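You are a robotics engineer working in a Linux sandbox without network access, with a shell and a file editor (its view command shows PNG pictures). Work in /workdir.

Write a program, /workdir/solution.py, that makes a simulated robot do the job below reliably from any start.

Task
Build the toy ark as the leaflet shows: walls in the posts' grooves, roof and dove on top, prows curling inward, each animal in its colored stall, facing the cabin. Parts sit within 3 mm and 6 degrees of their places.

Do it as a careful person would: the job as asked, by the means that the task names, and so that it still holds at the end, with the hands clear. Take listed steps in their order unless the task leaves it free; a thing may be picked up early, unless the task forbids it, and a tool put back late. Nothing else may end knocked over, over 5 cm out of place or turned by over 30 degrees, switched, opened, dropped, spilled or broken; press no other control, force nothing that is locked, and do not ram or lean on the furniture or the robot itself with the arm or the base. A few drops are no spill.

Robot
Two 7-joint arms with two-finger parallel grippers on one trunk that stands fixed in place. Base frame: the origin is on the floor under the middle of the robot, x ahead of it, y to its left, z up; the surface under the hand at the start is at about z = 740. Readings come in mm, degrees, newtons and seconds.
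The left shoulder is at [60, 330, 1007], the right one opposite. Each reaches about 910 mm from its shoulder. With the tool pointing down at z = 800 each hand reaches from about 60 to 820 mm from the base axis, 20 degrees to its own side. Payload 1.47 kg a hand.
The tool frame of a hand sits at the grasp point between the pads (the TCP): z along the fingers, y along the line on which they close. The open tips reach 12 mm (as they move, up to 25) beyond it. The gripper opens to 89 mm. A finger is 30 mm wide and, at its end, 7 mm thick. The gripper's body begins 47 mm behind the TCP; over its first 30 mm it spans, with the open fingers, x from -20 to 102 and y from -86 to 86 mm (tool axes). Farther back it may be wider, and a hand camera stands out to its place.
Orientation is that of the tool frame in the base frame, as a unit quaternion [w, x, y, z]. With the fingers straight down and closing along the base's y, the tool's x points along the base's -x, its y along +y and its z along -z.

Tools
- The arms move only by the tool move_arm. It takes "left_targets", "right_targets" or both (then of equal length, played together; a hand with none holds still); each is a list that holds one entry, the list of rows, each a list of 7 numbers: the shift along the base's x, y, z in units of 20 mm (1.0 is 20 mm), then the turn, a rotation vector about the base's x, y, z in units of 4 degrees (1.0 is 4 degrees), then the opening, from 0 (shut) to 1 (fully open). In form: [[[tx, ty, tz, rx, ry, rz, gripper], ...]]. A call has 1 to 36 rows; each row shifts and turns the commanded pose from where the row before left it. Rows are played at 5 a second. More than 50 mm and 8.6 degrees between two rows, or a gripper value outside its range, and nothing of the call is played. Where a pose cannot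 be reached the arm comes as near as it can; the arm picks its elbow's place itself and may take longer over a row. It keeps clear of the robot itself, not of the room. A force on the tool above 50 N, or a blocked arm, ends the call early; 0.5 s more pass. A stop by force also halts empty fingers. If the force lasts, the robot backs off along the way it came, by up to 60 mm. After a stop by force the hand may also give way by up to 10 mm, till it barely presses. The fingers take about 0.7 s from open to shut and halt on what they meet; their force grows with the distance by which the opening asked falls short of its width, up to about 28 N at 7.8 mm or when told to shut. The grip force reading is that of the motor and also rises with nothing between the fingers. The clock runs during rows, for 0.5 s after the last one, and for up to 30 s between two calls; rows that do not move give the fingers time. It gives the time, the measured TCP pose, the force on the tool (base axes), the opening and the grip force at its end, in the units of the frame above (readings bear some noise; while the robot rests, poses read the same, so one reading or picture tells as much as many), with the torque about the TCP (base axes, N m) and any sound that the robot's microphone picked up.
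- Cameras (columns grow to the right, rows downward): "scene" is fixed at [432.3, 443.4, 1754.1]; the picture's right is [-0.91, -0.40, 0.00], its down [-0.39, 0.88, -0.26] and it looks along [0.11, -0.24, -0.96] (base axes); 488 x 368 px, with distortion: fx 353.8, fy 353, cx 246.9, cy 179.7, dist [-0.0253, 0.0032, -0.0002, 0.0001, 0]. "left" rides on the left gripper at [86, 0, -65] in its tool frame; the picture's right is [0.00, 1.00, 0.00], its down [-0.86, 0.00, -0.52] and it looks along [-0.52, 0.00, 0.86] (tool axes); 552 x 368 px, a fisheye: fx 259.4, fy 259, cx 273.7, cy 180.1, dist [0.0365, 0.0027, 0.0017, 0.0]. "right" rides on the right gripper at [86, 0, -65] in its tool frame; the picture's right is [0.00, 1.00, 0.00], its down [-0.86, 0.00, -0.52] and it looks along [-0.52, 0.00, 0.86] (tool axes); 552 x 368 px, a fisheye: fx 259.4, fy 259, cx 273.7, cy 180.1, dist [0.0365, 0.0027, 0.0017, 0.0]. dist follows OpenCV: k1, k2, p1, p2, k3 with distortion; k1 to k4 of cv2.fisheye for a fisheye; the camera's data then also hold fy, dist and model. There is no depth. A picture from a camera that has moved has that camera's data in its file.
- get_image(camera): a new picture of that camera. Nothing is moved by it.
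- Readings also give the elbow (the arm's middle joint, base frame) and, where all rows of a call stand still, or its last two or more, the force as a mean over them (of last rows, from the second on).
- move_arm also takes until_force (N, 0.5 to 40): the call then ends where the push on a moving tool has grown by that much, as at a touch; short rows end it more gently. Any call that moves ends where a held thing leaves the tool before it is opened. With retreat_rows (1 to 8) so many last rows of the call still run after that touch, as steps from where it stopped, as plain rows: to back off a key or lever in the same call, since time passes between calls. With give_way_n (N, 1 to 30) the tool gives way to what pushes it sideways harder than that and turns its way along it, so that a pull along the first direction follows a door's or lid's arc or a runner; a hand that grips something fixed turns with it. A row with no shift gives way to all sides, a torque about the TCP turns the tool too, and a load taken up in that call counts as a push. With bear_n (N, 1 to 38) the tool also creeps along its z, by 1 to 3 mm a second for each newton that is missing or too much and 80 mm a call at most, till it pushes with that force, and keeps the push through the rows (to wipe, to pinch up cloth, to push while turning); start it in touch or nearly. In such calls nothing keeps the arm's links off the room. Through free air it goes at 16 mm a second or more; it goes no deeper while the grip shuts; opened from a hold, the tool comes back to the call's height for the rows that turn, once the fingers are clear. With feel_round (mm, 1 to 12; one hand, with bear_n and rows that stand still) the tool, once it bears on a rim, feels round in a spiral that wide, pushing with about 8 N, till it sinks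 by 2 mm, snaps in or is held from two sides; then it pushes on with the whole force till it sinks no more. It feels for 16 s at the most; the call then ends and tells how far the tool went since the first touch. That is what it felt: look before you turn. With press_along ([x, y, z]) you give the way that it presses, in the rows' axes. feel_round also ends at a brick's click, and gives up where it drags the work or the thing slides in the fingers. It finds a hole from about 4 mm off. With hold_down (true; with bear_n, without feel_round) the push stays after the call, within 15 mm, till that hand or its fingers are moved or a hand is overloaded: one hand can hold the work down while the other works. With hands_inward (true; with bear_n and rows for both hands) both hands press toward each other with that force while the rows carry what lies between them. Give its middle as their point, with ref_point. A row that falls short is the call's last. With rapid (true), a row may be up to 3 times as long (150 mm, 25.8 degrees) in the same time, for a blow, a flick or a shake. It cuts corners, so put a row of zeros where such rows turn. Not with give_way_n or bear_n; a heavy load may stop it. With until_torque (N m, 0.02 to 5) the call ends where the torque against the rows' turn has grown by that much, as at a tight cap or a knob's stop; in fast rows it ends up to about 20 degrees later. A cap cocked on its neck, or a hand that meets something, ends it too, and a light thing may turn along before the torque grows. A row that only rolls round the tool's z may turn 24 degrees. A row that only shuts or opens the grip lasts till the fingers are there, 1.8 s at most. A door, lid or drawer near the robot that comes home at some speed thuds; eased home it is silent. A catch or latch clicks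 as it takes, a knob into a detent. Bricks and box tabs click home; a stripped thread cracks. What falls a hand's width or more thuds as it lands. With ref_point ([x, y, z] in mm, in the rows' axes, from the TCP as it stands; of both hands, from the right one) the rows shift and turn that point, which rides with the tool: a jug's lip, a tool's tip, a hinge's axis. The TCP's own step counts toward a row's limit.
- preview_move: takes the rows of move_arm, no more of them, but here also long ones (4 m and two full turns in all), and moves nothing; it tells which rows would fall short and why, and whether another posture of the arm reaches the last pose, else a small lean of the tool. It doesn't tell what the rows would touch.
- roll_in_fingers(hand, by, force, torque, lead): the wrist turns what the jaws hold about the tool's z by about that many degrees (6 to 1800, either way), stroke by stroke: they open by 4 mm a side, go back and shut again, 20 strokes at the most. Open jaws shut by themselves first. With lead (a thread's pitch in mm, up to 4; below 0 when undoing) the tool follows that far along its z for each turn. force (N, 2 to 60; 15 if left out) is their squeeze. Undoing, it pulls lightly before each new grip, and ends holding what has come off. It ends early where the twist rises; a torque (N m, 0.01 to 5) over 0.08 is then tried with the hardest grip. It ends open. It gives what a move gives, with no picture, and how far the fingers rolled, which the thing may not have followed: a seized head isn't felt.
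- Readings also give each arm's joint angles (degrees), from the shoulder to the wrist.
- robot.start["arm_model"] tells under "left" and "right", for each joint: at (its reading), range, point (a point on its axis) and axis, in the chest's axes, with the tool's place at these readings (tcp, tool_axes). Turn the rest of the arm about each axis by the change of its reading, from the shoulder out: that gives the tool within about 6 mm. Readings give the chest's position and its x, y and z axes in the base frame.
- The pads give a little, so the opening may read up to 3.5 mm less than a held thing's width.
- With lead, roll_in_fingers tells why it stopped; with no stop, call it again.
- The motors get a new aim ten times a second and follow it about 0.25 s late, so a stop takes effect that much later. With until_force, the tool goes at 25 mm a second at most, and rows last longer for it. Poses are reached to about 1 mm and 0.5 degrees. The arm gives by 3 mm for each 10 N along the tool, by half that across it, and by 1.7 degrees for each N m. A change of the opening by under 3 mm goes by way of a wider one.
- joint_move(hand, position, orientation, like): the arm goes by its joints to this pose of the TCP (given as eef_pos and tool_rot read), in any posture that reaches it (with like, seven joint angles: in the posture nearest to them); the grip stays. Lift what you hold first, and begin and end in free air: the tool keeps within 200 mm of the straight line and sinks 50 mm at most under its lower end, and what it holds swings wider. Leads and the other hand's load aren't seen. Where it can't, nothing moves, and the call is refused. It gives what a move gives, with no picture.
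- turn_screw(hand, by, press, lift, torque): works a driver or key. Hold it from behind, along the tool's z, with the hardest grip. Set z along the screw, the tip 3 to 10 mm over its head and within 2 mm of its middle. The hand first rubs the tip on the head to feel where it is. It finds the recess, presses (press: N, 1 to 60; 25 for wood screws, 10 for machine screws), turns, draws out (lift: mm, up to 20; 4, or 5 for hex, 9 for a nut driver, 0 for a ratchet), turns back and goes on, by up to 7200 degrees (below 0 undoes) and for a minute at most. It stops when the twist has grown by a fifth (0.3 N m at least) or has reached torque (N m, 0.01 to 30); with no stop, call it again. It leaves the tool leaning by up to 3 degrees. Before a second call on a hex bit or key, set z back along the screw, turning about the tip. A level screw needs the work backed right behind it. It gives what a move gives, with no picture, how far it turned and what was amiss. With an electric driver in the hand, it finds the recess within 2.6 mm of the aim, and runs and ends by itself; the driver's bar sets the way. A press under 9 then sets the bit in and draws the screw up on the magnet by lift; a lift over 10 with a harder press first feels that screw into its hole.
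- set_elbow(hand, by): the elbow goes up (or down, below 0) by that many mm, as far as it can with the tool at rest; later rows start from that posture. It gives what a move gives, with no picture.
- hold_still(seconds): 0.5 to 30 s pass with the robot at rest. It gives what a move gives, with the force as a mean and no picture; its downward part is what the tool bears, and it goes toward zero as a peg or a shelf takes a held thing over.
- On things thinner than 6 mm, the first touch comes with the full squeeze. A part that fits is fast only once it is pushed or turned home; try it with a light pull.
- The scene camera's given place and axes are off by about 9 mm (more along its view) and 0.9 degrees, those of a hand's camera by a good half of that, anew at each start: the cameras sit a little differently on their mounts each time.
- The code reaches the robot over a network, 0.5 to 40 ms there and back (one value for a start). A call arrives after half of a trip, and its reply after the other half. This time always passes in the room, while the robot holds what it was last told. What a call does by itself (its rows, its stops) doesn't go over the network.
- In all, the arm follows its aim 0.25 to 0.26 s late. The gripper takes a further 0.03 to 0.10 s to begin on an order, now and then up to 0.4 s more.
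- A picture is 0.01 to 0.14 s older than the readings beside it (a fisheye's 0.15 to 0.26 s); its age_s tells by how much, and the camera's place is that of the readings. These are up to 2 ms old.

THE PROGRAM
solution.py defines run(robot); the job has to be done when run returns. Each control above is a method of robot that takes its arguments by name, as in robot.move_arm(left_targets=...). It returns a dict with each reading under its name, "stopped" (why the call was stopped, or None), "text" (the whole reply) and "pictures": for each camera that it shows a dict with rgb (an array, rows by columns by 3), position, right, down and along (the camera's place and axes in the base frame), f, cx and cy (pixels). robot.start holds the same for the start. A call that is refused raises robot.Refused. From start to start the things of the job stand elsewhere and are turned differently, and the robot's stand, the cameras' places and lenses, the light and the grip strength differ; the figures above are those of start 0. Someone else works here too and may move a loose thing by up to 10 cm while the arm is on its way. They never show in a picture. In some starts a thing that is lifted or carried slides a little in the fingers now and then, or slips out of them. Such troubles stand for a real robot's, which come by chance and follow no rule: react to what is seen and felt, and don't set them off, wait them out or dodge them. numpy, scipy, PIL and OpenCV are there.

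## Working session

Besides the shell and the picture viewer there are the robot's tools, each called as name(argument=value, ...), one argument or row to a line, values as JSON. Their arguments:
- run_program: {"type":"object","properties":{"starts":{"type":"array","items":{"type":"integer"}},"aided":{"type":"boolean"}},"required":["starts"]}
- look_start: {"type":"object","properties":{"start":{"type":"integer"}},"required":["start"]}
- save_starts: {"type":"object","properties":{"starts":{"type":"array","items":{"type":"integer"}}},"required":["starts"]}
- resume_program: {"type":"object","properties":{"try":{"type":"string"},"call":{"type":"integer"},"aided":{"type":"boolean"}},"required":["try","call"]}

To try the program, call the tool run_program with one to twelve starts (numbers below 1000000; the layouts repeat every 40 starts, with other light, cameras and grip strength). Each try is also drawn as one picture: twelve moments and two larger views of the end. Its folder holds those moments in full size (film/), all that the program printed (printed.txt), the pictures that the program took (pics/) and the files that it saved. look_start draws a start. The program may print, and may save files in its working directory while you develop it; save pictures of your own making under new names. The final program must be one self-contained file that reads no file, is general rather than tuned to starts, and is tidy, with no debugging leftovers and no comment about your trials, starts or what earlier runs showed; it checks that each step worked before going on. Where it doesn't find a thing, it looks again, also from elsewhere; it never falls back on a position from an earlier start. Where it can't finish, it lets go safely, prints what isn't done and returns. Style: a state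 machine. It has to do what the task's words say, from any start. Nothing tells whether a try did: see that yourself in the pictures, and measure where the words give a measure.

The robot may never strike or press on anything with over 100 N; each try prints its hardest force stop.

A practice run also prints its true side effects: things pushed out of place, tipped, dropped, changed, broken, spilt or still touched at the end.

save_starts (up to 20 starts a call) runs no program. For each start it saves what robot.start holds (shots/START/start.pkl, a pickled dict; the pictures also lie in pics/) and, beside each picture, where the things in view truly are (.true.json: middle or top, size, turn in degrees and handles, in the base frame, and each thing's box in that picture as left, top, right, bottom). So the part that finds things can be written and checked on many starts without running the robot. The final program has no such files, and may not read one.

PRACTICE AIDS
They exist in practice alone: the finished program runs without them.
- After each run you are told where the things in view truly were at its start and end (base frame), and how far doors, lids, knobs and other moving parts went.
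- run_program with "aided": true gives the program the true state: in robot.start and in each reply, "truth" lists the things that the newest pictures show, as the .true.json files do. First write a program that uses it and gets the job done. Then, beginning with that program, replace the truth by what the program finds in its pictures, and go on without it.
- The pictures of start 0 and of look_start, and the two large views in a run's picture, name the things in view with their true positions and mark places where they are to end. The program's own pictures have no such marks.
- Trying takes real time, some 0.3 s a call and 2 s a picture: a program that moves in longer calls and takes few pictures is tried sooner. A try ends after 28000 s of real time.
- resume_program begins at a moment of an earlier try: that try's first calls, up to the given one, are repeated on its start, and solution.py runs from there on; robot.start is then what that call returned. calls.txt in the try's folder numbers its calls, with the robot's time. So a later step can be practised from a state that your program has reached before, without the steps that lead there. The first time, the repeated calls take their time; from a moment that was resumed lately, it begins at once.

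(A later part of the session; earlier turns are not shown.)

run_program(
  starts=[0,2,6,8,24,36,1,5,25,31,39,22],
  aided=true,
)

```text
start 0: the program ran to its end; ended at 886 s after 492 calls; force stops 0; side effects: none; picture: runs/024_start0/film.png
truly, at the start (base frame, mm): ark hull middle [717.0, 163.0, 767.0], turned -86.0 degrees; grooved post middle [526.0, 426.0, 783.0], turned -112.0 degrees; grooved post middle [447.0, 457.0, 783.0], turned 28.0 degrees; grooved post middle [537.0, 522.0, 783.0], turned 14.0 degrees; grooved post middle [543.0, 475.0, 783.0], turned 65.0 degrees; door wall middle [675.0, 446.0, 782.0], turned 0.0 degrees; window wall middle [675.0, 522.0, 782.0], turned 0.0 degrees; end wall middle [675.0, 484.0, 782.0], turned 0.0 degrees; end wall middle [675.0, 408.0, 782.0], turned 0.0 degrees; ark roof middle [772.0, -160.0, 765.0], turned 130.0 degrees; curled prow middle [487.0, -199.0, 781.0], turned -90.0 degrees; curled prow middle [603.0, -199.0, 781.0], turned -90.0 degrees; wooden dove middle [585.0, 21.0, 765.0], turned 42.0 degrees; wooden sheep middle [484.0, 315.0, 759.0], turned -165.0 degrees; wooden sheep middle [479.0, 149.0, 759.0], turned 159.0 degrees; wooden giraffe middle [577.0, 210.0, 780.0], turned -21.0 degrees
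truly, at the end (base frame, mm): ark hull middle [695.0, 162.0, 767.0], turned -90.0 degrees; grooved post middle [659.0, 107.0, 823.0], turned -180.0 degrees; grooved post middle [731.0, 107.0, 823.0], turned -180.0 degrees; grooved post middle [731.0, 217.0, 823.0], turned 0.0 degrees; grooved post middle [659.0, 217.0, 823.0], turned -180.0 degrees; door wall middle [675.0, 446.0, 782.0], turned 0.0 degrees; window wall middle [675.0, 522.0, 782.0], turned 0.0 degrees; end wall middle [675.0, 484.0, 782.0], turned 0.0 degrees; end wall middle [675.0, 408.0, 782.0], turned 0.0 degrees; ark roof middle [772.0, -160.0, 765.0], turned 130.0 degrees; curled prow middle [487.0, -199.0, 781.0], turned -90.0 degrees; curled prow middle [603.0, -199.0, 781.0], turned -90.0 degrees; wooden dove middle [537.0, 66.0, 746.0], turned 41.0 degrees; wooden sheep middle [484.0, 315.0, 759.0], turned -165.0 degrees; wooden sheep middle [479.0, 149.0, 759.0], turned 159.0 degrees; wooden giraffe middle [577.0, 209.0, 780.0], turned -20.0 degrees
The ark is built.

start 2: the program ran to its end; ended at 897 s after 723 calls; force stops 0; side effects: none; picture: runs/024_start2/film.png
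truly, at the start (base frame, mm): ark hull middle [699.0, -13.0, 767.0], turned -87.0 degrees; grooved post middle [482.0, 364.0, 783.0], turned -91.0 degrees; grooved post middle [531.0, 233.0, 783.0], turned 14.0 degrees; grooved post middle [569.0, 378.0, 783.0], turned 14.0 degrees; grooved post middle [475.0, 323.0, 783.0], turned 65.0 degrees; door wall middle [675.0, 296.0, 782.0], turned 0.0 degrees; window wall middle [675.0, 372.0, 782.0], turned 0.0 degrees; end wall middle [675.0, 334.0, 782.0], turned 0.0 degrees; end wall middle [675.0, 258.0, 782.0], turned 0.0 degrees; ark roof middle [735.0, -331.0, 765.0], turned 157.0 degrees; curled prow middle [487.0, -349.0, 781.0], turned -90.0 degrees; curled prow middle [603.0, -349.0, 781.0], turned -90.0 degrees; wooden dove middle [523.0, -398.0, 765.0], turned 162.0 degrees; wooden sheep middle [567.0, 174.0, 759.0], turned -167.0 degrees; wooden sheep middle [566.0, -276.0, 759.0], turned 55.0 degrees; wooden giraffe middle [527.0, 284.0, 780.0], turned -107.0 degrees
truly, at the end (base frame, mm): ark hull middle [693.0, -14.0, 767.0], turned -91.0 degrees; grooved post middle [659.0, 42.0, 823.0], turned 89.0 degrees; grooved post middle [728.0, -70.0, 823.0], turned -91.0 degrees; grooved post middle [730.0, 41.0, 823.0], turned -1.0 degrees; grooved post middle [656.0, -68.0, 823.0], turned 179.0 degrees; door wall middle [675.0, 296.0, 782.0], turned 0.0 degrees; window wall middle [675.0, 372.0, 782.0], turned 0.0 degrees; end wall middle [675.0, 334.0, 782.0], turned 0.0 degrees; end wall middle [675.0, 258.0, 782.0], turned 0.0 degrees; ark roof middle [735.0, -331.0, 765.0], turned 157.0 degrees; curled prow middle [487.0, -349.0, 781.0], turned -90.0 degrees; curled prow middle [603.0, -349.0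, 781.0], turned -90.0 degrees; wooden dove middle [523.0, -398.0, 765.0], turned 162.0 degrees; wooden sheep middle [567.0, 174.0, 759.0], turned -167.0 degrees; wooden sheep middle [566.0, -276.0, 759.0], turned 55.0 degrees; wooden giraffe middle [527.0, 284.0, 780.0], turned -107.0 degrees
Not done: 1 x window wall, 1 x door wall, 2 x end wall

start 6: the program ran to its end; ended at 909 s after 532 calls; force stops 0; side effects: ark wall right is still touched; picture: runs/024_start6/film.png
truly, at the start (base frame, mm): ark hull middle [664.0, 149.0, 767.0], turned -91.0 degrees; grooved post middle [542.0, 420.0, 783.0], turned -95.0 degrees; grooved post middle [476.0, 471.0, 783.0], turned -18.0 degrees; grooved post middle [531.0, 540.0, 783.0], turned -7.0 degrees; grooved post middle [551.0, 462.0, 783.0], turned 92.0 degrees; door wall middle [675.0, 446.0, 782.0], turned 0.0 degrees; window wall middle [675.0, 522.0, 782.0], turned 0.0 degrees; end wall middle [675.0, 484.0, 782.0], turned 0.0 degrees; end wall middle [675.0, 408.0, 782.0], turned 0.0 degrees; ark roof middle [747.0, -138.0, 765.0], turned 7.0 degrees; curled prow middle [487.0, -199.0, 781.0], turned -90.0 degrees; curled prow middle [603.0, -199.0, 781.0], turned -90.0 degrees; wooden dove middle [432.0, 51.0, 765.0], turned -54.0 degrees; wooden sheep middle [460.0, 284.0, 759.0], turned 153.0 degrees; wooden sheep middle [486.0, -61.0, 759.0], turned 76.0 degrees; wooden giraffe middle [788.0, 50.0, 780.0], turned -48.0 degrees
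truly, at the end (base frame, mm): ark hull middle [664.0, 149.0, 767.0], turned -91.0 degrees; grooved post middle [627.0, 95.0, 823.0], turned 180.0 degrees; grooved post middle [699.0, 93.0, 823.0], turned -91.0 degrees; grooved post middle [701.0, 204.0, 823.0], turned -91.0 degrees; grooved post middle [629.0, 205.0, 823.0], turned 89.0 degrees; door wall middle [664.0, 293.0, 797.0], turned 7.0 degrees; window wall middle [682.0, 139.0, 797.0], turned 7.0 degrees; end wall middle [675.0, 484.0, 782.0], turned 0.0 degrees; end wall middle [642.0, 445.0, 844.0], turned -180.0 degrees; ark roof middle [747.0, -138.0, 765.0], turned 7.0 degrees; curled prow middle [487.0, -199.0, 781.0], turned -90.0 degrees; curled prow middle [603.0, -199.0, 781.0], turned -90.0 degrees; wooden dove middle [432.0, 51.0, 765.0], turned -54.0 degrees; wooden sheep middle [460.0, 284.0, 759.0], turned 153.0 degrees; wooden sheep middle [486.0, -61.0, 759.0], turned 76.0 degrees; wooden giraffe middle [545.0, 331.0, 780.0], turned 30.0 degrees

start 8: the program ran to its end; ended at 911 s after 551 calls; force stops 0; side effects: ark wall left is still touched; picture: runs/024_start8/film.png
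truly, at the start (base frame, mm): ark hull middle [717.0, -4.0, 767.0], turned -91.0 degrees; grooved post middle [530.0, 354.0, 783.0], turned -80.0 degrees; grooved post middle [571.0, 235.0, 783.0], turned 16.0 degrees; grooved post middle [619.0, 384.0, 783.0], turned -31.0 degrees; grooved post middle [547.0, 278.0, 783.0], turned 106.0 degrees; door wall middle [725.0, 296.0, 782.0], turned 0.0 degrees; window wall middle [725.0, 372.0, 782.0], turned 0.0 degrees; end wall middle [725.0, 334.0, 782.0], turned 0.0 degrees; end wall middle [725.0, 258.0, 782.0], turned 0.0 degrees; ark roof middle [809.0, -321.0, 765.0], turned -97.0 degrees; curled prow middle [537.0, -349.0, 781.0], turned -90.0 degrees; curled prow middle [653.0, -349.0, 781.0], turned -90.0 degrees; wooden dove middle [534.0, -280.0, 765.0], turned -27.0 degrees; wooden sheep middle [535.0, 88.0, 759.0], turned -59.0 degrees; wooden sheep middle [530.0, -186.0, 759.0], turned 79.0 degrees; wooden giraffe middle [837.0, -50.0, 780.0], turned 159.0 degrees
truly, at the end (base frame, mm): ark hull middle [694.0, -5.0, 767.0], turned -89.0 degrees; grooved post middle [729.0, 50.0, 823.0], turned 2.0 degrees; grooved post middle [657.0, 49.0, 823.0], turned 91.0 degrees; grooved post middle [731.0, -60.0, 823.0], turned -89.0 degrees; grooved post middle [659.0, -61.0, 823.0], turned -178.0 degrees; door wall middle [725.0, 296.0, 782.0], turned 0.0 degrees; window wall middle [725.0, 372.0, 782.0], turned 0.0 degrees; end wall middle [554.0, -95.0, 841.0], turned -90.0 degrees; end wall middle [845.0, -28.0, 776.0], turned 177.0 degrees; ark roof middle [809.0, -321.0, 765.0], turned -97.0 degrees; curled prow middle [537.0, -349.0, 781.0], turned -90.0 degrees; curled prow middle [653.0, -349.0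, 781.0], turned -90.0 degrees; wooden dove middle [534.0, -280.0, 765.0], turned -27.0 degrees; wooden sheep middle [535.0, 88.0, 759.0], turned -59.0 degrees; wooden sheep middle [530.0, -186.0, 759.0], turned 79.0 degrees; wooden giraffe middle [520.0, -15.0, 780.0], turned 31.0 degrees

start 24: the program ran to its end; ended at 904 s after 532 calls; force stops 0; side effects: ark giraffe2 is still touched; picture: runs/024_start24/film.png
truly, at the start (base frame, mm): ark hull middle [716.0, -37.0, 767.0], turned -87.0 degrees; grooved post middle [508.0, 228.0, 783.0], turned -94.0 degrees; grooved post middle [578.0, 215.0, 783.0], turned -10.0 degrees; grooved post middle [454.0, 319.0, 783.0], turned -21.0 degrees; grooved post middle [572.0, 171.0, 783.0], turned 87.0 degrees; door wall middle [675.0, 246.0, 782.0], turned 0.0 degrees; window wall middle [675.0, 322.0, 782.0], turned 0.0 degrees; end wall middle [675.0, 284.0, 782.0], turned 0.0 degrees; end wall middle [675.0, 208.0, 782.0], turned 0.0 degrees; ark roof middle [748.0, -328.0, 765.0], turned -170.0 degrees; curled prow middle [487.0, -399.0, 781.0], turned -90.0 degrees; curled prow middle [603.0, -399.0, 781.0], turned -90.0 degrees; wooden dove middle [569.0, -273.0, 765.0], turned -99.0 degrees; wooden sheep middle [506.0, -124.0, 759.0], turned -71.0 degrees; wooden sheep middle [460.0, -179.0, 759.0], turned 7.0 degrees; wooden giraffe middle [432.0, 125.0, 780.0], turned -90.0 degrees
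truly, at the end (base frame, mm): ark hull middle [681.0, -40.0, 767.0], turned -91.0 degrees; grooved post middle [508.0, 228.0, 783.0], turned -94.0 degrees; grooved post middle [578.0, 215.0, 783.0], turned -10.0 degrees; grooved post middle [454.0, 319.0, 783.0], turned -21.0 degrees; grooved post middle [572.0, 171.0, 783.0], turned 87.0 degrees; door wall middle [675.0, 246.0, 782.0], turned 0.0 degrees; window wall middle [675.0, 322.0, 782.0], turned 0.0 degrees; end wall middle [675.0, 284.0, 782.0], turned 0.0 degrees; end wall middle [675.0, 208.0, 782.0], turned 0.0 degrees; ark roof middle [748.0, -328.0, 765.0], turned -170.0 degrees; curled prow middle [487.0, -399.0, 781.0], turned -90.0 degrees; curled prow middle [603.0, -399.0, 781.0], turned -90.0 degrees; wooden dove middle [606.0, -123.0, 746.0], turned -58.0 degrees; wooden sheep middle [506.0, -124.0, 759.0], turned -71.0 degrees; wooden sheep middle [460.0, -179.0, 759.0], turned 7.0 degrees; wooden giraffe middle [455.0, 217.0, 753.0], turned 118.0 degrees

start 36: the program ran to its end; ended at 902 s after 518 calls; force stops 0; side effects: none; picture: runs/024_start36/film.png
truly, at the start (base frame, mm): ark hull middle [703.0, -38.0, 767.0], turned 91.0 degrees; grooved post middle [571.0, 255.0, 783.0], turned -79.0 degrees; grooved post middle [436.0, 334.0, 783.0], turned -20.0 degrees; grooved post middle [570.0, 377.0, 783.0], turned -27.0 degrees; grooved post middle [458.0, 260.0, 783.0], turned 113.0 degrees; door wall middle [675.0, 296.0, 782.0], turned 0.0 degrees; window wall middle [675.0, 372.0, 782.0], turned 0.0 degrees; end wall middle [675.0, 334.0, 782.0], turned 0.0 degrees; end wall middle [675.0, 258.0, 782.0], turned 0.0 degrees; ark roof middle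 [851.0, -344.0, 765.0], turned -1.0 degrees; curled prow middle [487.0, -349.0, 781.0], turned -90.0 degrees; curled prow middle [603.0, -349.0, 781.0], turned -90.0 degrees; wooden dove middle [547.0, -128.0, 765.0], turned -74.0 degrees; wooden sheep middle [481.0, -16.0, 759.0], turned 20.0 degrees; wooden sheep middle [707.0, -284.0, 759.0], turned 18.0 degrees; wooden giraffe middle [583.0, 158.0, 780.0], turned -96.0 degrees
truly, at the end (base frame, mm): ark hull middle [679.0, -40.0, 767.0], turned 87.0 degrees; grooved post middle [571.0, 255.0, 783.0], turned -79.0 degrees; grooved post middle [436.0, 334.0, 783.0], turned -20.0 degrees; grooved post middle [570.0, 377.0, 783.0], turned -27.0 degrees; grooved post middle [458.0, 260.0, 783.0], turned 113.0 degrees; door wall middle [675.0, 296.0, 782.0], turned 0.0 degrees; window wall middle [675.0, 372.0, 782.0], turned 0.0 degrees; end wall middle [675.0, 334.0, 782.0], turned 0.0 degrees; end wall middle [675.0, 258.0, 782.0], turned 0.0 degrees; ark roof middle [851.0, -344.0, 765.0], turned -1.0 degrees; curled prow middle [487.0, -349.0, 781.0], turned -90.0 degrees; curled prow middle [603.0, -349.0, 781.0], turned -90.0 degrees; wooden dove middle [433.0, -158.0, 746.0], turned 7.0 degrees; wooden sheep middle [481.0, -16.0, 759.0], turned 20.0 degrees; wooden sheep middle [472.0, 150.0, 759.0], turned 0.0 degrees; wooden giraffe middle [575.0, 160.0, 748.0], turned 119.0 degrees

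start 1: the program ran to its end; ended at 913 s after 552 calls; force stops 0; side effects: ark sheep2 is still touched; picture: runs/024_start1/film.png
truly, at the start (base frame, mm): ark hull middle [681.0, -45.0, 767.0], turned -78.0 degrees; grooved post middle [440.0, 218.0, 783.0], turned -85.0 degrees; grooved post middle [478.0, 286.0, 783.0], turned 2.0 degrees; grooved post middle [480.0, 228.0, 783.0], turned -21.0 degrees; grooved post middle [535.0, 271.0, 783.0], turned 84.0 degrees; door wall middle [675.0, 246.0, 782.0], turned 0.0 degrees; window wall middle [675.0, 322.0, 782.0], turned 0.0 degrees; end wall middle [675.0, 284.0, 782.0], turned 0.0 degrees; end wall middle [675.0, 208.0, 782.0], turned 0.0 degrees; ark roof middle [803.0, -363.0, 765.0], turned -8.0 degrees; curled prow middle [487.0, -399.0, 781.0], turned -90.0 degrees; curled prow middle [603.0, -399.0, 781.0], turned -90.0 degrees; wooden dove middle [546.0, -297.0, 765.0], turned -7.0 degrees; wooden sheep middle [463.0, 172.0, 759.0], turned 23.0 degrees; wooden sheep middle [494.0, -181.0, 759.0], turned -90.0 degrees; wooden giraffe middle [531.0, -238.0, 780.0], turned 159.0 degrees
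truly, at the end (base frame, mm): ark hull middle [664.0, -48.0, 767.0], turned -88.0 degrees; grooved post middle [440.0, 218.0, 783.0], turned -85.0 degrees; grooved post middle [478.0, 286.0, 783.0], turned 2.0 degrees; grooved post middle [480.0, 228.0, 783.0], turned -21.0 degrees; grooved post middle [535.0, 271.0, 783.0], turned 84.0 degrees; door wall middle [675.0, 246.0, 782.0], turned 0.0 degrees; window wall middle [675.0, 322.0, 782.0], turned 0.0 degrees; end wall middle [675.0, 284.0, 782.0], turned 0.0 degrees; end wall middle [675.0, 208.0, 782.0], turned 0.0 degrees; ark roof middle [803.0, -363.0, 765.0], turned -8.0 degrees; curled prow middle [487.0, -399.0, 781.0], turned -90.0 degrees; curled prow middle [603.0, -399.0, 781.0], turned -90.0 degrees; wooden dove middle [546.0, -297.0, 765.0], turned -7.0 degrees; wooden sheep middle [463.0, 172.0, 759.0], turned 23.0 degrees; wooden sheep middle [508.0, -78.0, 940.0], turned -125.0 degrees; wooden giraffe middle [531.0, -238.0, 780.0], turned 159.0 degrees

start 5: the program ran to its end; ended at 902 s after 522 calls; force stops 0; side effects: ark stem1 is still touched; picture: runs/024_start5/film.png
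truly, at the start (base frame, mm): ark hull middle [679.0, 11.0, 767.0], turned -90.0 degrees; grooved post middle [443.0, 365.0, 783.0], turned -83.0 degrees; grooved post middle [474.0, 253.0, 783.0], turned -4.0 degrees; grooved post middle [558.0, 258.0, 783.0], turned -31.0 degrees; grooved post middle [565.0, 327.0, 783.0], turned 61.0 degrees; door wall middle [675.0, 296.0, 782.0], turned 0.0 degrees; window wall middle [675.0, 372.0, 782.0], turned 0.0 degrees; end wall middle [675.0, 334.0, 782.0], turned 0.0 degrees; end wall middle [675.0, 258.0, 782.0], turned 0.0 degrees; ark roof middle [764.0, -330.0, 765.0], turned 42.0 degrees; curled prow middle [487.0, -349.0, 781.0], turned -90.0 degrees; curled prow middle [603.0, -349.0, 781.0], turned -90.0 degrees; wooden dove middle [521.0, -287.0, 765.0], turned -17.0 degrees; wooden sheep middle [504.0, 66.0, 759.0], turned -60.0 degrees; wooden sheep middle [457.0, -136.0, 759.0], turned 176.0 degrees; wooden giraffe middle [777.0, -29.0, 780.0], turned 86.0 degrees
truly, at the end (base frame, mm): ark hull middle [679.0, 11.0, 767.0], turned -90.0 degrees; grooved post middle [443.0, 365.0, 783.0], turned -83.0 degrees; grooved post middle [474.0, 253.0, 783.0], turned -4.0 degrees; grooved post middle [558.0, 258.0, 783.0], turned -31.0 degrees; grooved post middle [565.0, 327.0, 783.0], turned 61.0 degrees; door wall middle [675.0, 296.0, 782.0], turned 0.0 degrees; window wall middle [675.0, 372.0, 782.0], turned 0.0 degrees; end wall middle [675.0, 334.0, 782.0], turned 0.0 degrees; end wall middle [675.0, 258.0, 782.0], turned 0.0 degrees; ark roof middle [764.0, -330.0, 765.0], turned 42.0 degrees; curled prow middle [678.0, -175.0, 879.0], turned -89.0 degrees; curled prow middle [668.0, -193.0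, 751.0], turned 117.0 degrees; wooden dove middle [521.0, -287.0, 765.0], turned -17.0 degrees; wooden sheep middle [504.0, 66.0, 759.0], turned -60.0 degrees; wooden sheep middle [457.0, -136.0, 759.0], turned 176.0 degrees; wooden giraffe middle [709.0, 105.0, 827.0], turned -90.0 degrees

start 25: the program ran to its end; ended at 901 s after 576 calls; force stops 0; side effects: none; picture: runs/024_start25/film.png
truly, at the start (base frame, mm): ark hull middle [707.0, -33.0, 767.0], turned -93.0 degrees; grooved post middle [442.0, 209.0, 783.0], turned -63.0 degrees; grooved post middle [443.0, 275.0, 783.0], turned 21.0 degrees; grooved post middle [524.0, 305.0, 783.0], turned -18.0 degrees; grooved post middle [520.0, 266.0, 783.0], turned 98.0 degrees; door wall middle [675.0, 246.0, 782.0], turned 0.0 degrees; window wall middle [675.0, 322.0, 782.0], turned 0.0 degrees; end wall middle [675.0, 284.0, 782.0], turned 0.0 degrees; end wall middle [675.0, 208.0, 782.0], turned 0.0 degrees; ark roof middle [705.0, -362.0, 765.0], turned 111.0 degrees; curled prow middle [487.0, -399.0, 781.0], turned -90.0 degrees; curled prow middle [603.0, -399.0, 781.0], turned -90.0 degrees; wooden dove middle [601.0, -356.0, 765.0], turned 105.0 degrees; wooden sheep middle [529.0, 149.0, 759.0], turned 115.0 degrees; wooden sheep middle [545.0, -243.0, 759.0], turned -3.0 degrees; wooden giraffe middle [535.0, -8.0, 780.0], turned -126.0 degrees
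truly, at the end (base frame, mm): ark hull middle [682.0, -31.0, 767.0], turned -86.0 degrees; grooved post middle [442.0, 209.0, 783.0], turned -63.0 degrees; grooved post middle [443.0, 275.0, 783.0], turned 21.0 degrees; grooved post middle [524.0, 305.0, 783.0], turned -18.0 degrees; grooved post middle [520.0, 266.0, 783.0], turned 98.0 degrees; door wall middle [675.0, 246.0, 782.0], turned 0.0 degrees; window wall middle [675.0, 322.0, 782.0], turned 0.0 degrees; end wall middle [675.0, 284.0, 782.0], turned 0.0 degrees; end wall middle [675.0, 208.0, 782.0], turned 0.0 degrees; ark roof middle [705.0, -362.0, 765.0], turned 111.0 degrees; curled prow middle [487.0, -399.0, 781.0], turned -90.0 degrees; curled prow middle [603.0, -399.0, 781.0], turned -90.0 degrees; wooden dove middle [601.0, -356.0, 765.0], turned 105.0 degrees; wooden sheep middle [529.0, 149.0, 759.0], turned 115.0 degrees; wooden sheep middle [545.0, -243.0, 759.0], turned -3.0 degrees; wooden giraffe middle [697.0, 64.0, 827.0], turned -86.0 degrees

start 31: the program ran to its end; ended at 901 s after 508 calls; force stops 0; side effects: ark post4 is still touched; picture: runs/024_start31/film.png
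truly, at the start (base frame, mm): ark hull middle [716.0, 14.0, 767.0], turned -95.0 degrees; grooved post middle [457.0, 399.0, 783.0], turned -90.0 degrees; grooved post middle [512.0, 267.0, 783.0], turned 16.0 degrees; grooved post middle [495.0, 363.0, 783.0], turned 23.0 degrees; grooved post middle [525.0, 201.0, 783.0], turned 76.0 degrees; door wall middle [675.0, 296.0, 782.0], turned 0.0 degrees; window wall middle [675.0, 372.0, 782.0], turned 0.0 degrees; end wall middle [675.0, 334.0, 782.0], turned 0.0 degrees; end wall middle [675.0, 258.0, 782.0], turned 0.0 degrees; ark roof middle [735.0, -341.0, 765.0], turned -166.0 degrees; curled prow middle [487.0, -349.0, 781.0], turned -90.0 degrees; curled prow middle [603.0, -349.0, 781.0], turned -90.0 degrees; wooden dove middle [569.0, -379.0, 765.0], turned -114.0 degrees; wooden sheep middle [512.0, 140.0, 759.0], turned 112.0 degrees; wooden sheep middle [852.0, -209.0, 759.0], turned -165.0 degrees; wooden giraffe middle [582.0, 149.0, 780.0], turned 61.0 degrees
truly, at the end (base frame, mm): ark hull middle [717.0, 14.0, 767.0], turned -95.0 degrees; grooved post middle [457.0, 399.0, 783.0], turned -90.0 degrees; grooved post middle [753.0, 55.0, 804.0], turned -9.0 degrees; grooved post middle [495.0, 363.0, 783.0], turned 23.0 degrees; grooved post middle [513.0, 83.0, 949.0], turned -145.0 degrees; door wall middle [675.0, 296.0, 782.0], turned 0.0 degrees; window wall middle [675.0, 372.0, 782.0], turned 0.0 degrees; end wall middle [675.0, 334.0, 782.0], turned 0.0 degrees; end wall middle [675.0, 258.0, 782.0], turned 0.0 degrees; ark roof middle [735.0, -341.0, 765.0], turned -166.0 degrees; curled prow middle [603.0, -349.0, 781.0], turned -90.0 degrees; wooden dove middle [569.0, -379.0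, 765.0], turned -114.0 degrees; wooden sheep middle [512.0, 140.0, 759.0], turned 112.0 degrees; wooden sheep middle [471.0, -30.0, 759.0], turned 0.0 degrees; wooden giraffe middle [582.0, 149.0, 780.0], turned 61.0 degrees; wooden giraffe middle [588.0, -254.0, 780.0], turned 20.0 degrees

start 39: the program ran to its end; ended at 775 s after 484 calls; force stops 0; side effects: none; picture: runs/024_start39/film.png
truly, at the start (base frame, mm): ark hull middle [666.0, -55.0, 767.0], turned -91.0 degrees; grooved post middle [572.0, 234.0, 783.0], turned -97.0 degrees; grooved post middle [506.0, 137.0, 783.0], turned 17.0 degrees; grooved post middle [496.0, 197.0, 783.0], turned -5.0 degrees; grooved post middle [471.0, 288.0, 783.0], turned 95.0 degrees; door wall middle [675.0, 246.0, 782.0], turned 0.0 degrees; window wall middle [675.0, 322.0, 782.0], turned 0.0 degrees; end wall middle [675.0, 284.0, 782.0], turned 0.0 degrees; end wall middle [675.0, 208.0, 782.0], turned 0.0 degrees; ark roof middle [811.0, -342.0, 765.0], turned -168.0 degrees; curled prow middle [487.0, -399.0, 781.0], turned -90.0 degrees; curled prow middle [603.0, -399.0, 781.0], turned -90.0 degrees; wooden dove middle [447.0, -382.0, 765.0], turned 30.0 degrees; wooden sheep middle [778.0, 65.0, 759.0], turned 136.0 degrees; wooden sheep middle [620.0, -342.0, 759.0], turned -177.0 degrees; wooden giraffe middle [793.0, -23.0, 780.0], turned 15.0 degrees
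truly, at the end (base frame, mm): ark hull middle [666.0, -56.0, 767.0], turned -91.0 degrees; grooved post middle [631.0, 0.0, 823.0], turned 89.0 degrees; grooved post middle [703.0, -1.0, 823.0], turned -91.0 degrees; grooved post middle [630.0, -110.0, 823.0], turned 179.0 degrees; door wall middle [675.0, 246.0, 782.0], turned 0.0 degrees; window wall middle [675.0, 322.0, 782.0], turned 0.0 degrees; end wall middle [675.0, 284.0, 782.0], turned 0.0 degrees; end wall middle [675.0, 208.0, 782.0], turned 0.0 degrees; ark roof middle [667.0, -56.0, 883.0], turned -92.0 degrees; curled prow middle [487.0, -399.0, 781.0], turned -90.0 degrees; curled prow middle [603.0, -399.0, 781.0], turned -90.0 degrees; wooden dove middle [667.0, -56.0, 919.0], turned -91.0 degrees; wooden sheep middle [466.0, -294.0, 759.0], turned 90.0 degrees; wooden sheep middle [620.0, -342.0, 759.0], turned -177.0 degrees; wooden giraffe middle [540.0, -235.0, 780.0], turned 0.0 degrees; wooden giraffe middle [553.0, -64.0, 780.0], turned 58.0 degrees
Not done: 1 x post

start 22: the program ran to its end; ended at 637 s after 387 calls; force stops 0; side effects: none; picture: runs/024_start22/film.png
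truly, at the start (base frame, mm): ark hull middle [743.0, -29.0, 767.0], turned 76.0 degrees; grooved post middle [622.0, 239.0, 783.0], turned -102.0 degrees; grooved post middle [491.0, 280.0, 783.0], turned 22.0 degrees; grooved post middle [632.0, 304.0, 783.0], turned 2.0 degrees; grooved post middle [560.0, 290.0, 783.0], turned 91.0 degrees; door wall middle [725.0, 246.0, 782.0], turned 0.0 degrees; window wall middle [725.0, 322.0, 782.0], turned 0.0 degrees; end wall middle [725.0, 284.0, 782.0], turned 0.0 degrees; end wall middle [725.0, 208.0, 782.0], turned 0.0 degrees; ark roof middle [881.0, -385.0, 765.0], turned 173.0 degrees; curled prow middle [537.0, -399.0, 781.0], turned -90.0 degrees; curled prow middle [653.0, -399.0, 781.0], turned -90.0 degrees; wooden dove middle [584.0, -447.0, 746.0], turned -58.0 degrees; wooden sheep middle [556.0, 142.0, 759.0], turned -124.0 degrees; wooden sheep middle [515.0, -104.0, 759.0], turned 108.0 degrees; wooden giraffe middle [520.0, 26.0, 780.0], turned 84.0 degrees
truly, at the end (base frame, mm): ark hull middle [686.0, -27.0, 767.0], turned 91.0 degrees; grooved post middle [651.0, -83.0, 823.0], turned -179.0 degrees; grooved post middle [723.0, -81.0, 823.0], turned -89.0 degrees; grooved post middle [721.0, 29.0, 823.0], turned 1.0 degrees; grooved post middle [649.0, 27.0, 823.0], turned 91.0 degrees; door wall middle [725.0, 246.0, 782.0], turned 0.0 degrees; window wall middle [725.0, 322.0, 782.0], turned 0.0 degrees; end wall middle [725.0, 284.0, 782.0], turned 0.0 degrees; end wall middle [725.0, 208.0, 782.0], turned 0.0 degrees; ark roof middle [687.0, -27.0, 883.0], turned -88.0 degrees; curled prow middle [537.0, -399.0, 781.0], turned -90.0 degrees; curled prow middle [653.0, -399.0,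 781.0], turned -90.0 degrees; wooden dove middle [687.0, -28.0, 919.0], turned 93.0 degrees; wooden sheep middle [556.0, 142.0, 759.0], turned -124.0 degrees; wooden sheep middle [515.0, -104.0, 759.0], turned 108.0 degrees; wooden giraffe middle [520.0, 26.0, 780.0], turned 84.0 degrees
The ark is built.
```

```bash
cd /workdir; ls; ls runs | tail -30; wc -l src/*.py dev/*.py tools/*; cat /tmp/cfg.py; cat tools/lg.sh
```

```text
dev
pics
runs
shots
solution.py
src
start0
tools
view
020_start26
021_start26
022_start2
022_start26
022_start5
022_start9
023_start0
023_start1
023_start2
023_start24
023_start25
023_start31
023_start36
023_start39
023_start5
023_start6
023_start8
023_start9
024_start0
024_start1
024_start2
024_start22
024_start24
024_start25
024_start31
024_start36
024_start39
024_start5
024_start6
024_start8
   246 src/a_geometry.py
   133 src/b_models.py
   412 src/c_vision.py
   298 src/d_scene.py
   170 src/e_arm.py
   262 src/f_plan.py
   355 src/g_build.py
    59 dev/ba.py
    33 dev/base.py
    39 dev/cam.py
    76 dev/dry.py
    11 dev/e1.py
    46 dev/e10.py
    22 dev/e11.py
    20 dev/e2.py
     9 dev/e3.py
    54 dev/e4.py
    14 dev/e5.py
    48 dev/e6.py
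    51 dev/e7.py
    37 dev/e8.py
    34 dev/e9.py
   108 dev/h.py
   162 dev/hook.py
    54 dev/kin.py
   126 dev/lib.py
    31 dev/r.py
    13 dev/side.py
     5 tools/build.py
    12 tools/layouts.py
     3 tools/lg.sh
    15 tools/mont.py
     3 tools/sub.py
    11 tools/topdown.py
     6 tools/up.py
  2978 total
DEV['until']=lambda b,n: _CLOCK[0]>900
_A=tuple(STALLS)
DEV['starts']={0:dict(only=('post',),drop=('post',)),2:dict(only=('post',*WALLS),slide=('post',*WALLS)),
 6:dict(only=('post',*WALLS),drop=WALLS),8:dict(only=('post','end wall'),drop=('end wall',),slide=('post',)),
 24:dict(only=_A,drop=_A,along=(0,.6)),36:dict(only=_A,drop=_A,along=(.7,1)),1:dict(only=('sheep','lion','prow'),drop=('sheep','prow')),
 5:dict(only=('prow','giraffe'),drop=('prow','giraffe')),25:dict(only=(*_A,'prow'),slide=(*_A,'prow')),
 31:dict(only=('post','prow'),drop=('post',),along=(.7,1),slide=('prow',)),39:dict(only=('dove','roof','post'),slide=('roof','dove')),22:dict(only=('dove','roof','post'))}
#!/bin/bash
# condensed log
grep -v "^\[[0-9 ]*\]     [a-z]" /workdir/runs/$1/log.txt | sed -E 's/ +/ /g; s/\[ /[/g; s/ \]/]/g; s/up \[-?0\. -?0\. 1\.\]//; s/ confirm / /' | cut -c1-${2:-150}
```

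```bash
cd /workdir; cat src/g_build.py
```

```text
# ------------------------------------------------------------------ the job

SWEEP = [(500, 400, 980, 180, 15), (640, 380, 980, 180, 35), (560, 330, 960, -90, 0), (430, 170, 960, -45, 0),
         (520, 60, 980, 90, 0), (620, 80, 980, 180, 35)]
DECK_VIEWS = [(90, 180, 0, 145), (130, -90, 0, 145), (20, 90, 0, 145), (60, 180, 30, 160)]
SEARCHES, MOVES_PER_JOB, LOOKS_PER_MOVE, SETBACKS = 3, 9, 4, 40


class Builder:
    """The state machine: each state acts, checks what came of it and returns the next state."""

    def __init__(self, robot):
        self.robot, self.scene = robot, Scene()
        self.arms = [Arm(robot, side) for side in ("left", "right")]
        self.move = self.origin = None
        self.views, self.sought, self.moves = [], [], Counter()
        self.searches = self.looks = self.setbacks = self.inspections = 0

    def run(self):
        state = self.survey
        while state:
            state = self.step(state)

    def step(self, state):
        try:
            return state()
        except (Setback, self.robot.Refused) as trouble:
            print(f"{state.__name__}: {trouble}")
            self.setbacks += 1
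            return None if self.setbacks > SETBACKS + 3 else self.finish if self.setbacks > SETBACKS else self.recover

    # -------------------------------------------------------------- helpers

    def held(self):
        return next((part for part in self.scene.parts if part.anchor in self.arms), None)

    def insist_on_hold(self):
        if self.move.arm.width < 2.5:
            raise Setback(f"the {self.move.thing.name} has left the fingers")

    def suits(self, place, room=0.0):
        """Whether the held part, as it lies in the fingers, can be taken to the place."""
        _, part, arm, grasp, _, _ = self.move
        return place is self.origin or (
            (place.pose @ inverse(part.offset))[2, 2] < -0.45 and
            Planner(self.scene, self.arms).fits(arm, part, place, grasp._replace(tool=inverse(part.offset)), room))

    def go(self, arm, goal, *then):
        """Take one arm to the goal, above everything, with the other one out of its way."""
        for mover, pose in [(other, other.parking) for other in self.arms if other is not arm] + [(arm, goal)]:
            part = self.held()
            hang = length(carry(part.offset, part.model.corners)).max() if part and part.anchor is mover else 0
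            if length((mover.aim - pose)[:3, 3]) > 1 or length(twist(mover.aim, pose)) > 1:
                mover.travel(pose, self.scene.top() + 35 + max(hang, 35), *(then if mover is arm else ()))

    def tour(self, arm, poses):
        """Pictures from those of the poses that the arm can take."""
        views = []
        for pose in poses:
            pose = arm.aloft(pose, self.scene.top() + (130 if self.held() else 40))
            if arm.reaches([pose]):
                self.go(arm, pose)
                views.append(arm.look())
        return views

    def sweep(self, arms):
        """Pictures of the whole table, from other places with each search."""
        back, swing = 25 * self.searches, 20 * self.searches
        return [view for arm in arms for view in self.tour(arm, [
            shift(x - back, y * arm.sign, z) @ down((yaw + swing) * arm.sign, lean) for x, y, z, yaw, lean in SWEEP])]

    def circle_round(self, arm, point):
        """Pictures of a spot from all sides."""
        return self.tour(arm, [shift(point[:2], self.scene.table + 170) @ down(yaw * arm.sign, lean) @ shift(out * X)
                               for yaw, lean, out in ((-80, 0, 15), (180, 15, 0), (80, 0, 15), (10, 0, 15))])

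    def watch(self, arm, thing):
        """Look from where the arm is, and insist that the thing is still in its place."""
        view = arm.look()
        if not self.scene.confirm(thing, [view]):
            thing.lose()
        self.scene.notice_gaps(view)
        if thing.pose is None:
            raise Setback(f"the {thing.name} is not seen where it was")
        return view

    # -------------------------------------------------------------- finding things

    def survey(self):
        """Find the hull, adjust both cameras on its deck, and find everything else."""
        scene, hull = self.scene, self.scene.hull
        far = self.sweep(self.arms)
        table = np.array([(x, y, scene.table) for x in range(470, 800, 6) for y in range(-330, 330, 6)])
        for arm in self.arms:
            shown = [(view, table[view.shows(table, []) & (length(table - view.eye) < 450)])
                     for view in far if view.camera is arm.camera]
            arm.camera.learn_colours(np.vstack([view.colours(view.project(points)[None])[0] for view, points in shown]))
        scene.search([hull], far, DECK, 0.6)
        if hull.pose is None:
            self.searches += 1
            return self.survey if self.searches < SEARCHES else self.finish
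        calibrate(hull, far, [], (10, 7, 4))
        views = far + [view for arm in self.arms[::-1] for view in self.tour(arm, [
            shift(hull.pose[:2, 3] + (0, side * arm.sign), scene.table + height) @ down(yaw * arm.sign, lean)
            for side, yaw, lean, height in DECK_VIEWS])]
        calibrate(hull, views, [], COARSE)
        scene.table = hull.pose[2, 3]
        scene.search_fixtures(views)
        scene.search_parts(views)
        scene.map_table(views)
        self.views = views
        return self.choose

    def search(self):
        """Look for what is missing: first around where it was last seen, then all over the table."""
        scene, part = self.scene, self.held()
        arms = [part.anchor] if part else self.arms
        spots = [thing.last_seen for thing in scene.missing() if thing.last_seen is not None]
        if spots and not self.searches:
            self.views = self.circle_round(min(arms, key=lambda arm: length(arm.shoulder - spots[0])), spots[0])
        else:
            self.views = self.views[-20:] + self.sweep(arms)
        self.searches += 1
        scene.search([scene.hull], self.views, DECK, 0.6)
        if scene.hull.pose is not None:
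            if scene.missing([scene.leaflet, scene.rack, scene.holder]) and len(self.views) > 3:
                scene.search_fixtures(self.views)
            scene.search_parts(self.views)
        self.sought = scene.missing()
        return self.choose

    def inspect(self):
        """Look the work over from all sides; a part that does not sit right is taken up again."""
        scene = self.scene
        self.inspections += 1
        views = [view for arm in self.arms
                 for view in self.circle_round(arm, scene.hull.middle + 110 * arm.sign * Y)]
        if not scene.confirm(scene.hull, views):
            scene.hull.lose()
            return self.choose
        before = scene.open_jobs()
        for part in scene.known():
            if part.job:
                scene.examine(part, views)
        scene.settle()
        return self.finish if scene.open_jobs() == before else self.choose

    # -------------------------------------------------------------- moving things

    def choose(self):
        """Decide on the next move: for the first open job, in the leaflet's order, that can be done."""
        scene, planner = self.scene, Planner(self.scene, self.arms)
        if any(thing not in self.sought for thing in scene.missing()):
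            self.sought, self.searches = scene.missing(), 0
        if scene.missing([scene.hull, *scene.parts]) and self.searches < SEARCHES:
            return self.search
        if scene.hull.pose is None:
            return self.finish
        scene.settle()
        if self.held():
            return self.replan
        for job in scene.ready_jobs():
            self.move = planner.next_move(job) if self.moves[job] < MOVES_PER_JOB else None
            if self.move:
                self.moves[job] += 1
                self.move.thing.moves += 1
                self.looks = 0
                return self.approach
        return self.inspect if self.inspections < SEARCHES else self.finish

    def approach(self):
        """Hover above the thing and make sure of its pose."""
        _, thing, arm, grasp, _, pull = self.move
        expected = Place(thing.pose)
        self.go(arm, shift(HOVER * Z) @ thing.pose @ grasp.tool, thing.pose @ grasp.tool)
        arm.grip(grasp.opening)
        self.watch(arm, thing)
        if any(part not in self.sought for part in self.scene.missing()):
            return self.choose
        if not expected.holds(thing, 5, 10):
            return self.choose
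        return self.pick if pull is None else self.drag

    def drag(self):
        _, thing, arm, grasp, _, pull = self.move
        hook = thing.pose @ grasp.tool
        arm.edge(shift(12 * Z) @ hook)
        if arm.steer(np.eye(4), hook, 1, 2, 3):
            if arm.pose[2, 3] > hook[2, 3] + 4:
                raise Setback(f"the finger did not get behind the edge of the {thing.name}")
            arm.glide(shift(2 * Z) @ arm.aim)
        arm.glide(shift(pull) @ arm.aim, 5, 12)
        arm.glide(shift(-3 * unit(pull)) @ arm.aim)
        arm.glide(arm.within_reach(shift(HOVER * Z) @ arm.aim))
        thing.lose()
        return self.choose

    def pick(self):
        _, part, arm, grasp, _, _ = self.move
        tool = part.pose @ grasp.tool
        arm.edge(shift(30 * Z) @ tool, 4)
        if arm.steer(np.eye(4), tool, 0.7, 5, 4):
            raise Setback(f"the hand met something on its way down to the {part.name}")
        arm.grip(0)
        if abs(arm.width + 1 - grasp.width) > (2.5 if grasp.square else 8):
            part.lose()
            raise Setback(f"the fingers closed to {arm.width:.0f} mm on the {part.name}, not {grasp.width:.0f}")
        error = inverse(tool) @ arm.pose
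        self.origin = Place(part.pose, cost=1.0)
        part.anchor, part.job = arm, None
        part.offset = inverse(grasp.tool @ shift(error[:3, 3] * (X + Z)) @ turn(twist(np.eye(4), error) * Y))
        arm.edge(shift(HOVER * Z) @ arm.aim, 10)
        return self.transport if grasp.square else self.measure

    def measure(self):
        """Show the held part to the other hand's camera, from three sides, to see how it lies in the fingers."""
        _, part, arm, grasp, _, _ = self.move
        other, towards, views = self.arms[arm is self.arms[0]], 80 * arm.sign, []
        shows = [shift(510, 80 * arm.sign, self.scene.top() + 130) @ down(towards + (90 + roll) * arm.sign)
                 for roll in (-45, 0, 45)]
        self.go(arm, shows[0], shows[1])
        viewpoint = shift(carry(shows[1] @ part.offset, part.model.middle)) @ down(towards + 180, 70, towards)
        viewpoint = viewpoint @ shift(-30, 0, -95 - part.model.radius)
        other.travel(viewpoint @ shift(-70 * Z), self.scene.top() + 70, viewpoint)
        other.glide(viewpoint)
        for show in shows:
            arm.glide(show)
            arm.rest()
            views.append(other.look())
            views[-1].tool = inverse(arm.pose) @ other.pose
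        other.glide(viewpoint @ shift(-70 * Z))
        self.insist_on_hold()
        part.offset = fit_in_hand(part, views, arm.width, grasp.square)
        return self.replan

    def transport(self):
        _, part, arm, _, place, _ = self.move
        tool = place.pose @ inverse(part.offset)
        self.go(arm, shift(place.rise * Z) @ tool, tool)
        return self.align

    def align(self):
        """Above the place: see where it is now, and whether the part has slid in the fingers."""
        _, part, arm, _, place, _ = self.move
        self.looks += 1
        view = self.watch(arm, place.anchor) if place.anchor in self.scene.parts + [self.scene.hull] else arm.look()
        self.insist_on_hold()
        if self.looks == 1 and self.move.grasp.square and part.name not in WALLS and slippage(part, view):
            return self.measure
        return self.insert if self.suits(place) else self.replan

    def replan(self):
        """With a part in the hand: go on to its place if that still can be done, or else set it down."""
        _, part, _, _, place, _ = self.move
        if self.looks >= LOOKS_PER_MOVE or not self.suits(place):
            stops = sorted(Planner(self.scene, self.arms).stops(part, lying=True), key=lambda stop: (
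                stop.cost + 10 * (stop.pose[2, 2] < 0.9)))
            place = next((stop for stop in stops if self.suits(stop, 1.5)), self.origin)
            self.move, self.looks = self.move._replace(place=place), 1
        return self.transport

    def sunk(self):
        """How far the held part's foot is below the rim of its place."""
        _, part, _, _, place, _ = self.move
        self.insist_on_hold()
        return place.pose[2, 3] + place.depth - part.pose[2, 3]

    def insert(self):
        """Lower the part; where it meets the rim, feel for the opening."""
        _, part, arm, _, place, _ = self.move
        rim, wall = shift(place.depth * Z) @ place.pose, part.name in WALLS
        for attempt in range(8 if wall else min(self.looks, 2)):
            miss = 0.3 * np.sqrt(attempt * self.looks) * turn(Z, 137.5 * attempt + 90 * self.looks)[:3, 0]
            touched = any(arm.steer(part.offset, shift(miss + height * Z) @ rim, gain)
                          for height, gain in ((12, 1), (5, 1), (2.5, 0.5))[bool(attempt):])
            touched = touched or arm.glide(shift(-7 * Z) @ arm.aim, 1.5, 2.5)
            if not place.depth and touched and (self.sunk() > -2 or self.looks > 2):
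                return self.release
            if self.sunk() < -0.9 - 0.6 * self.looks:
                break
            for radius in () if wall or not place.depth else (1.0, 1.6, 2.2):
                if self.sunk() < 2.5:
                    arm.rub(radius, 2.5)
            if self.sunk() > 2.5:
                return self.press
            arm.glide(shift(6 * Z) @ arm.aim)
        return self.withdraw

    def press(self):
        """Take the part down till it bears, ease it on if that is short of its seat, and check the depth."""
        _, part, arm, _, place, _ = self.move
        for radius in (0.6, 1.2, 0):
            bears = (arm.glide(shift(min(self.sunk() - place.depth - 2, -2) * Z) @ arm.aim, 3, 2.5) or
                     arm.glide(shift(-6 * Z) @ arm.aim, 2, 2.5))
            short = place.depth - self.sunk()
            if short < 1.3:
                break
            if radius:
                arm.rub(radius, 5)
        leeway = 1 + 0.6 * self.looks
        seated = bears and -1 - leeway < short < (18 if part.name in WALLS and place.depth > 18 else leeway)
        return self.release if seated else self.withdraw

    def withdraw(self):
        _, part, arm, _, place, _ = self.move
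        arm.glide(shift((place.rise - place.depth + self.sunk()) * Z) @ arm.aim)
        if self.looks >= LOOKS_PER_MOVE:
            raise Setback(f"the {part.name} does not go into its place")
        return self.measure

    def release(self):
        """Let go, rise, and see that the part stays in its place."""
        _, part, arm, grasp, place, _ = self.move
        part.attach(None)
        part.pose, part.play = place.pose, IN_SLOT if place.anchor else ON_LEVEL
        arm.grip(grasp.opening)
        arm.edge(arm.within_reach(shift(HOVER * Z) @ arm.aim))
        self.watch(arm, part)
        return self.choose

    # -------------------------------------------------------------- trouble, and the end

    def recover(self):
        """See what the hands hold, and back them away."""
        for arm in self.arms:
            arm.rest()
            arm.aim, part = arm.pose, self.held()
            if part and part.anchor is arm and arm.width < 2.5:
                part.lose()
            if not arm.opening and not (self.held() and part.anchor is arm):
                arm.grip(arm.width + 2 * GAP)
            if arm.pose[2, 3] < self.scene.top() + 30:
                arm.glide(arm.within_reach(shift(HOVER * Z) @ arm.aim), 5, 15)
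        if self.views:
            return self.choose
        self.searches += 1
        return self.survey if self.searches < SEARCHES else self.finish

    def finish(self):
        part = self.held()
        if part:
            arm, tool = part.anchor, self.origin.pose @ inverse(part.offset)
            self.go(arm, shift(HOVER * Z) @ tool, tool)
            arm.glide(shift(-2 * Z) @ tool, 3, 3)
            part.attach(None)
            arm.grip(arm.width + 2 * GAP)
        self.go(self.arms[0], self.arms[0].parking)
        undone = Counter(job.name for job in self.scene.open_jobs())
        print("Not done: " + ", ".join(f"{count} x {name}" for name, count in undone.items()) if undone
              else "The ark is built.")


def run(robot):
    Builder(robot).run()
```

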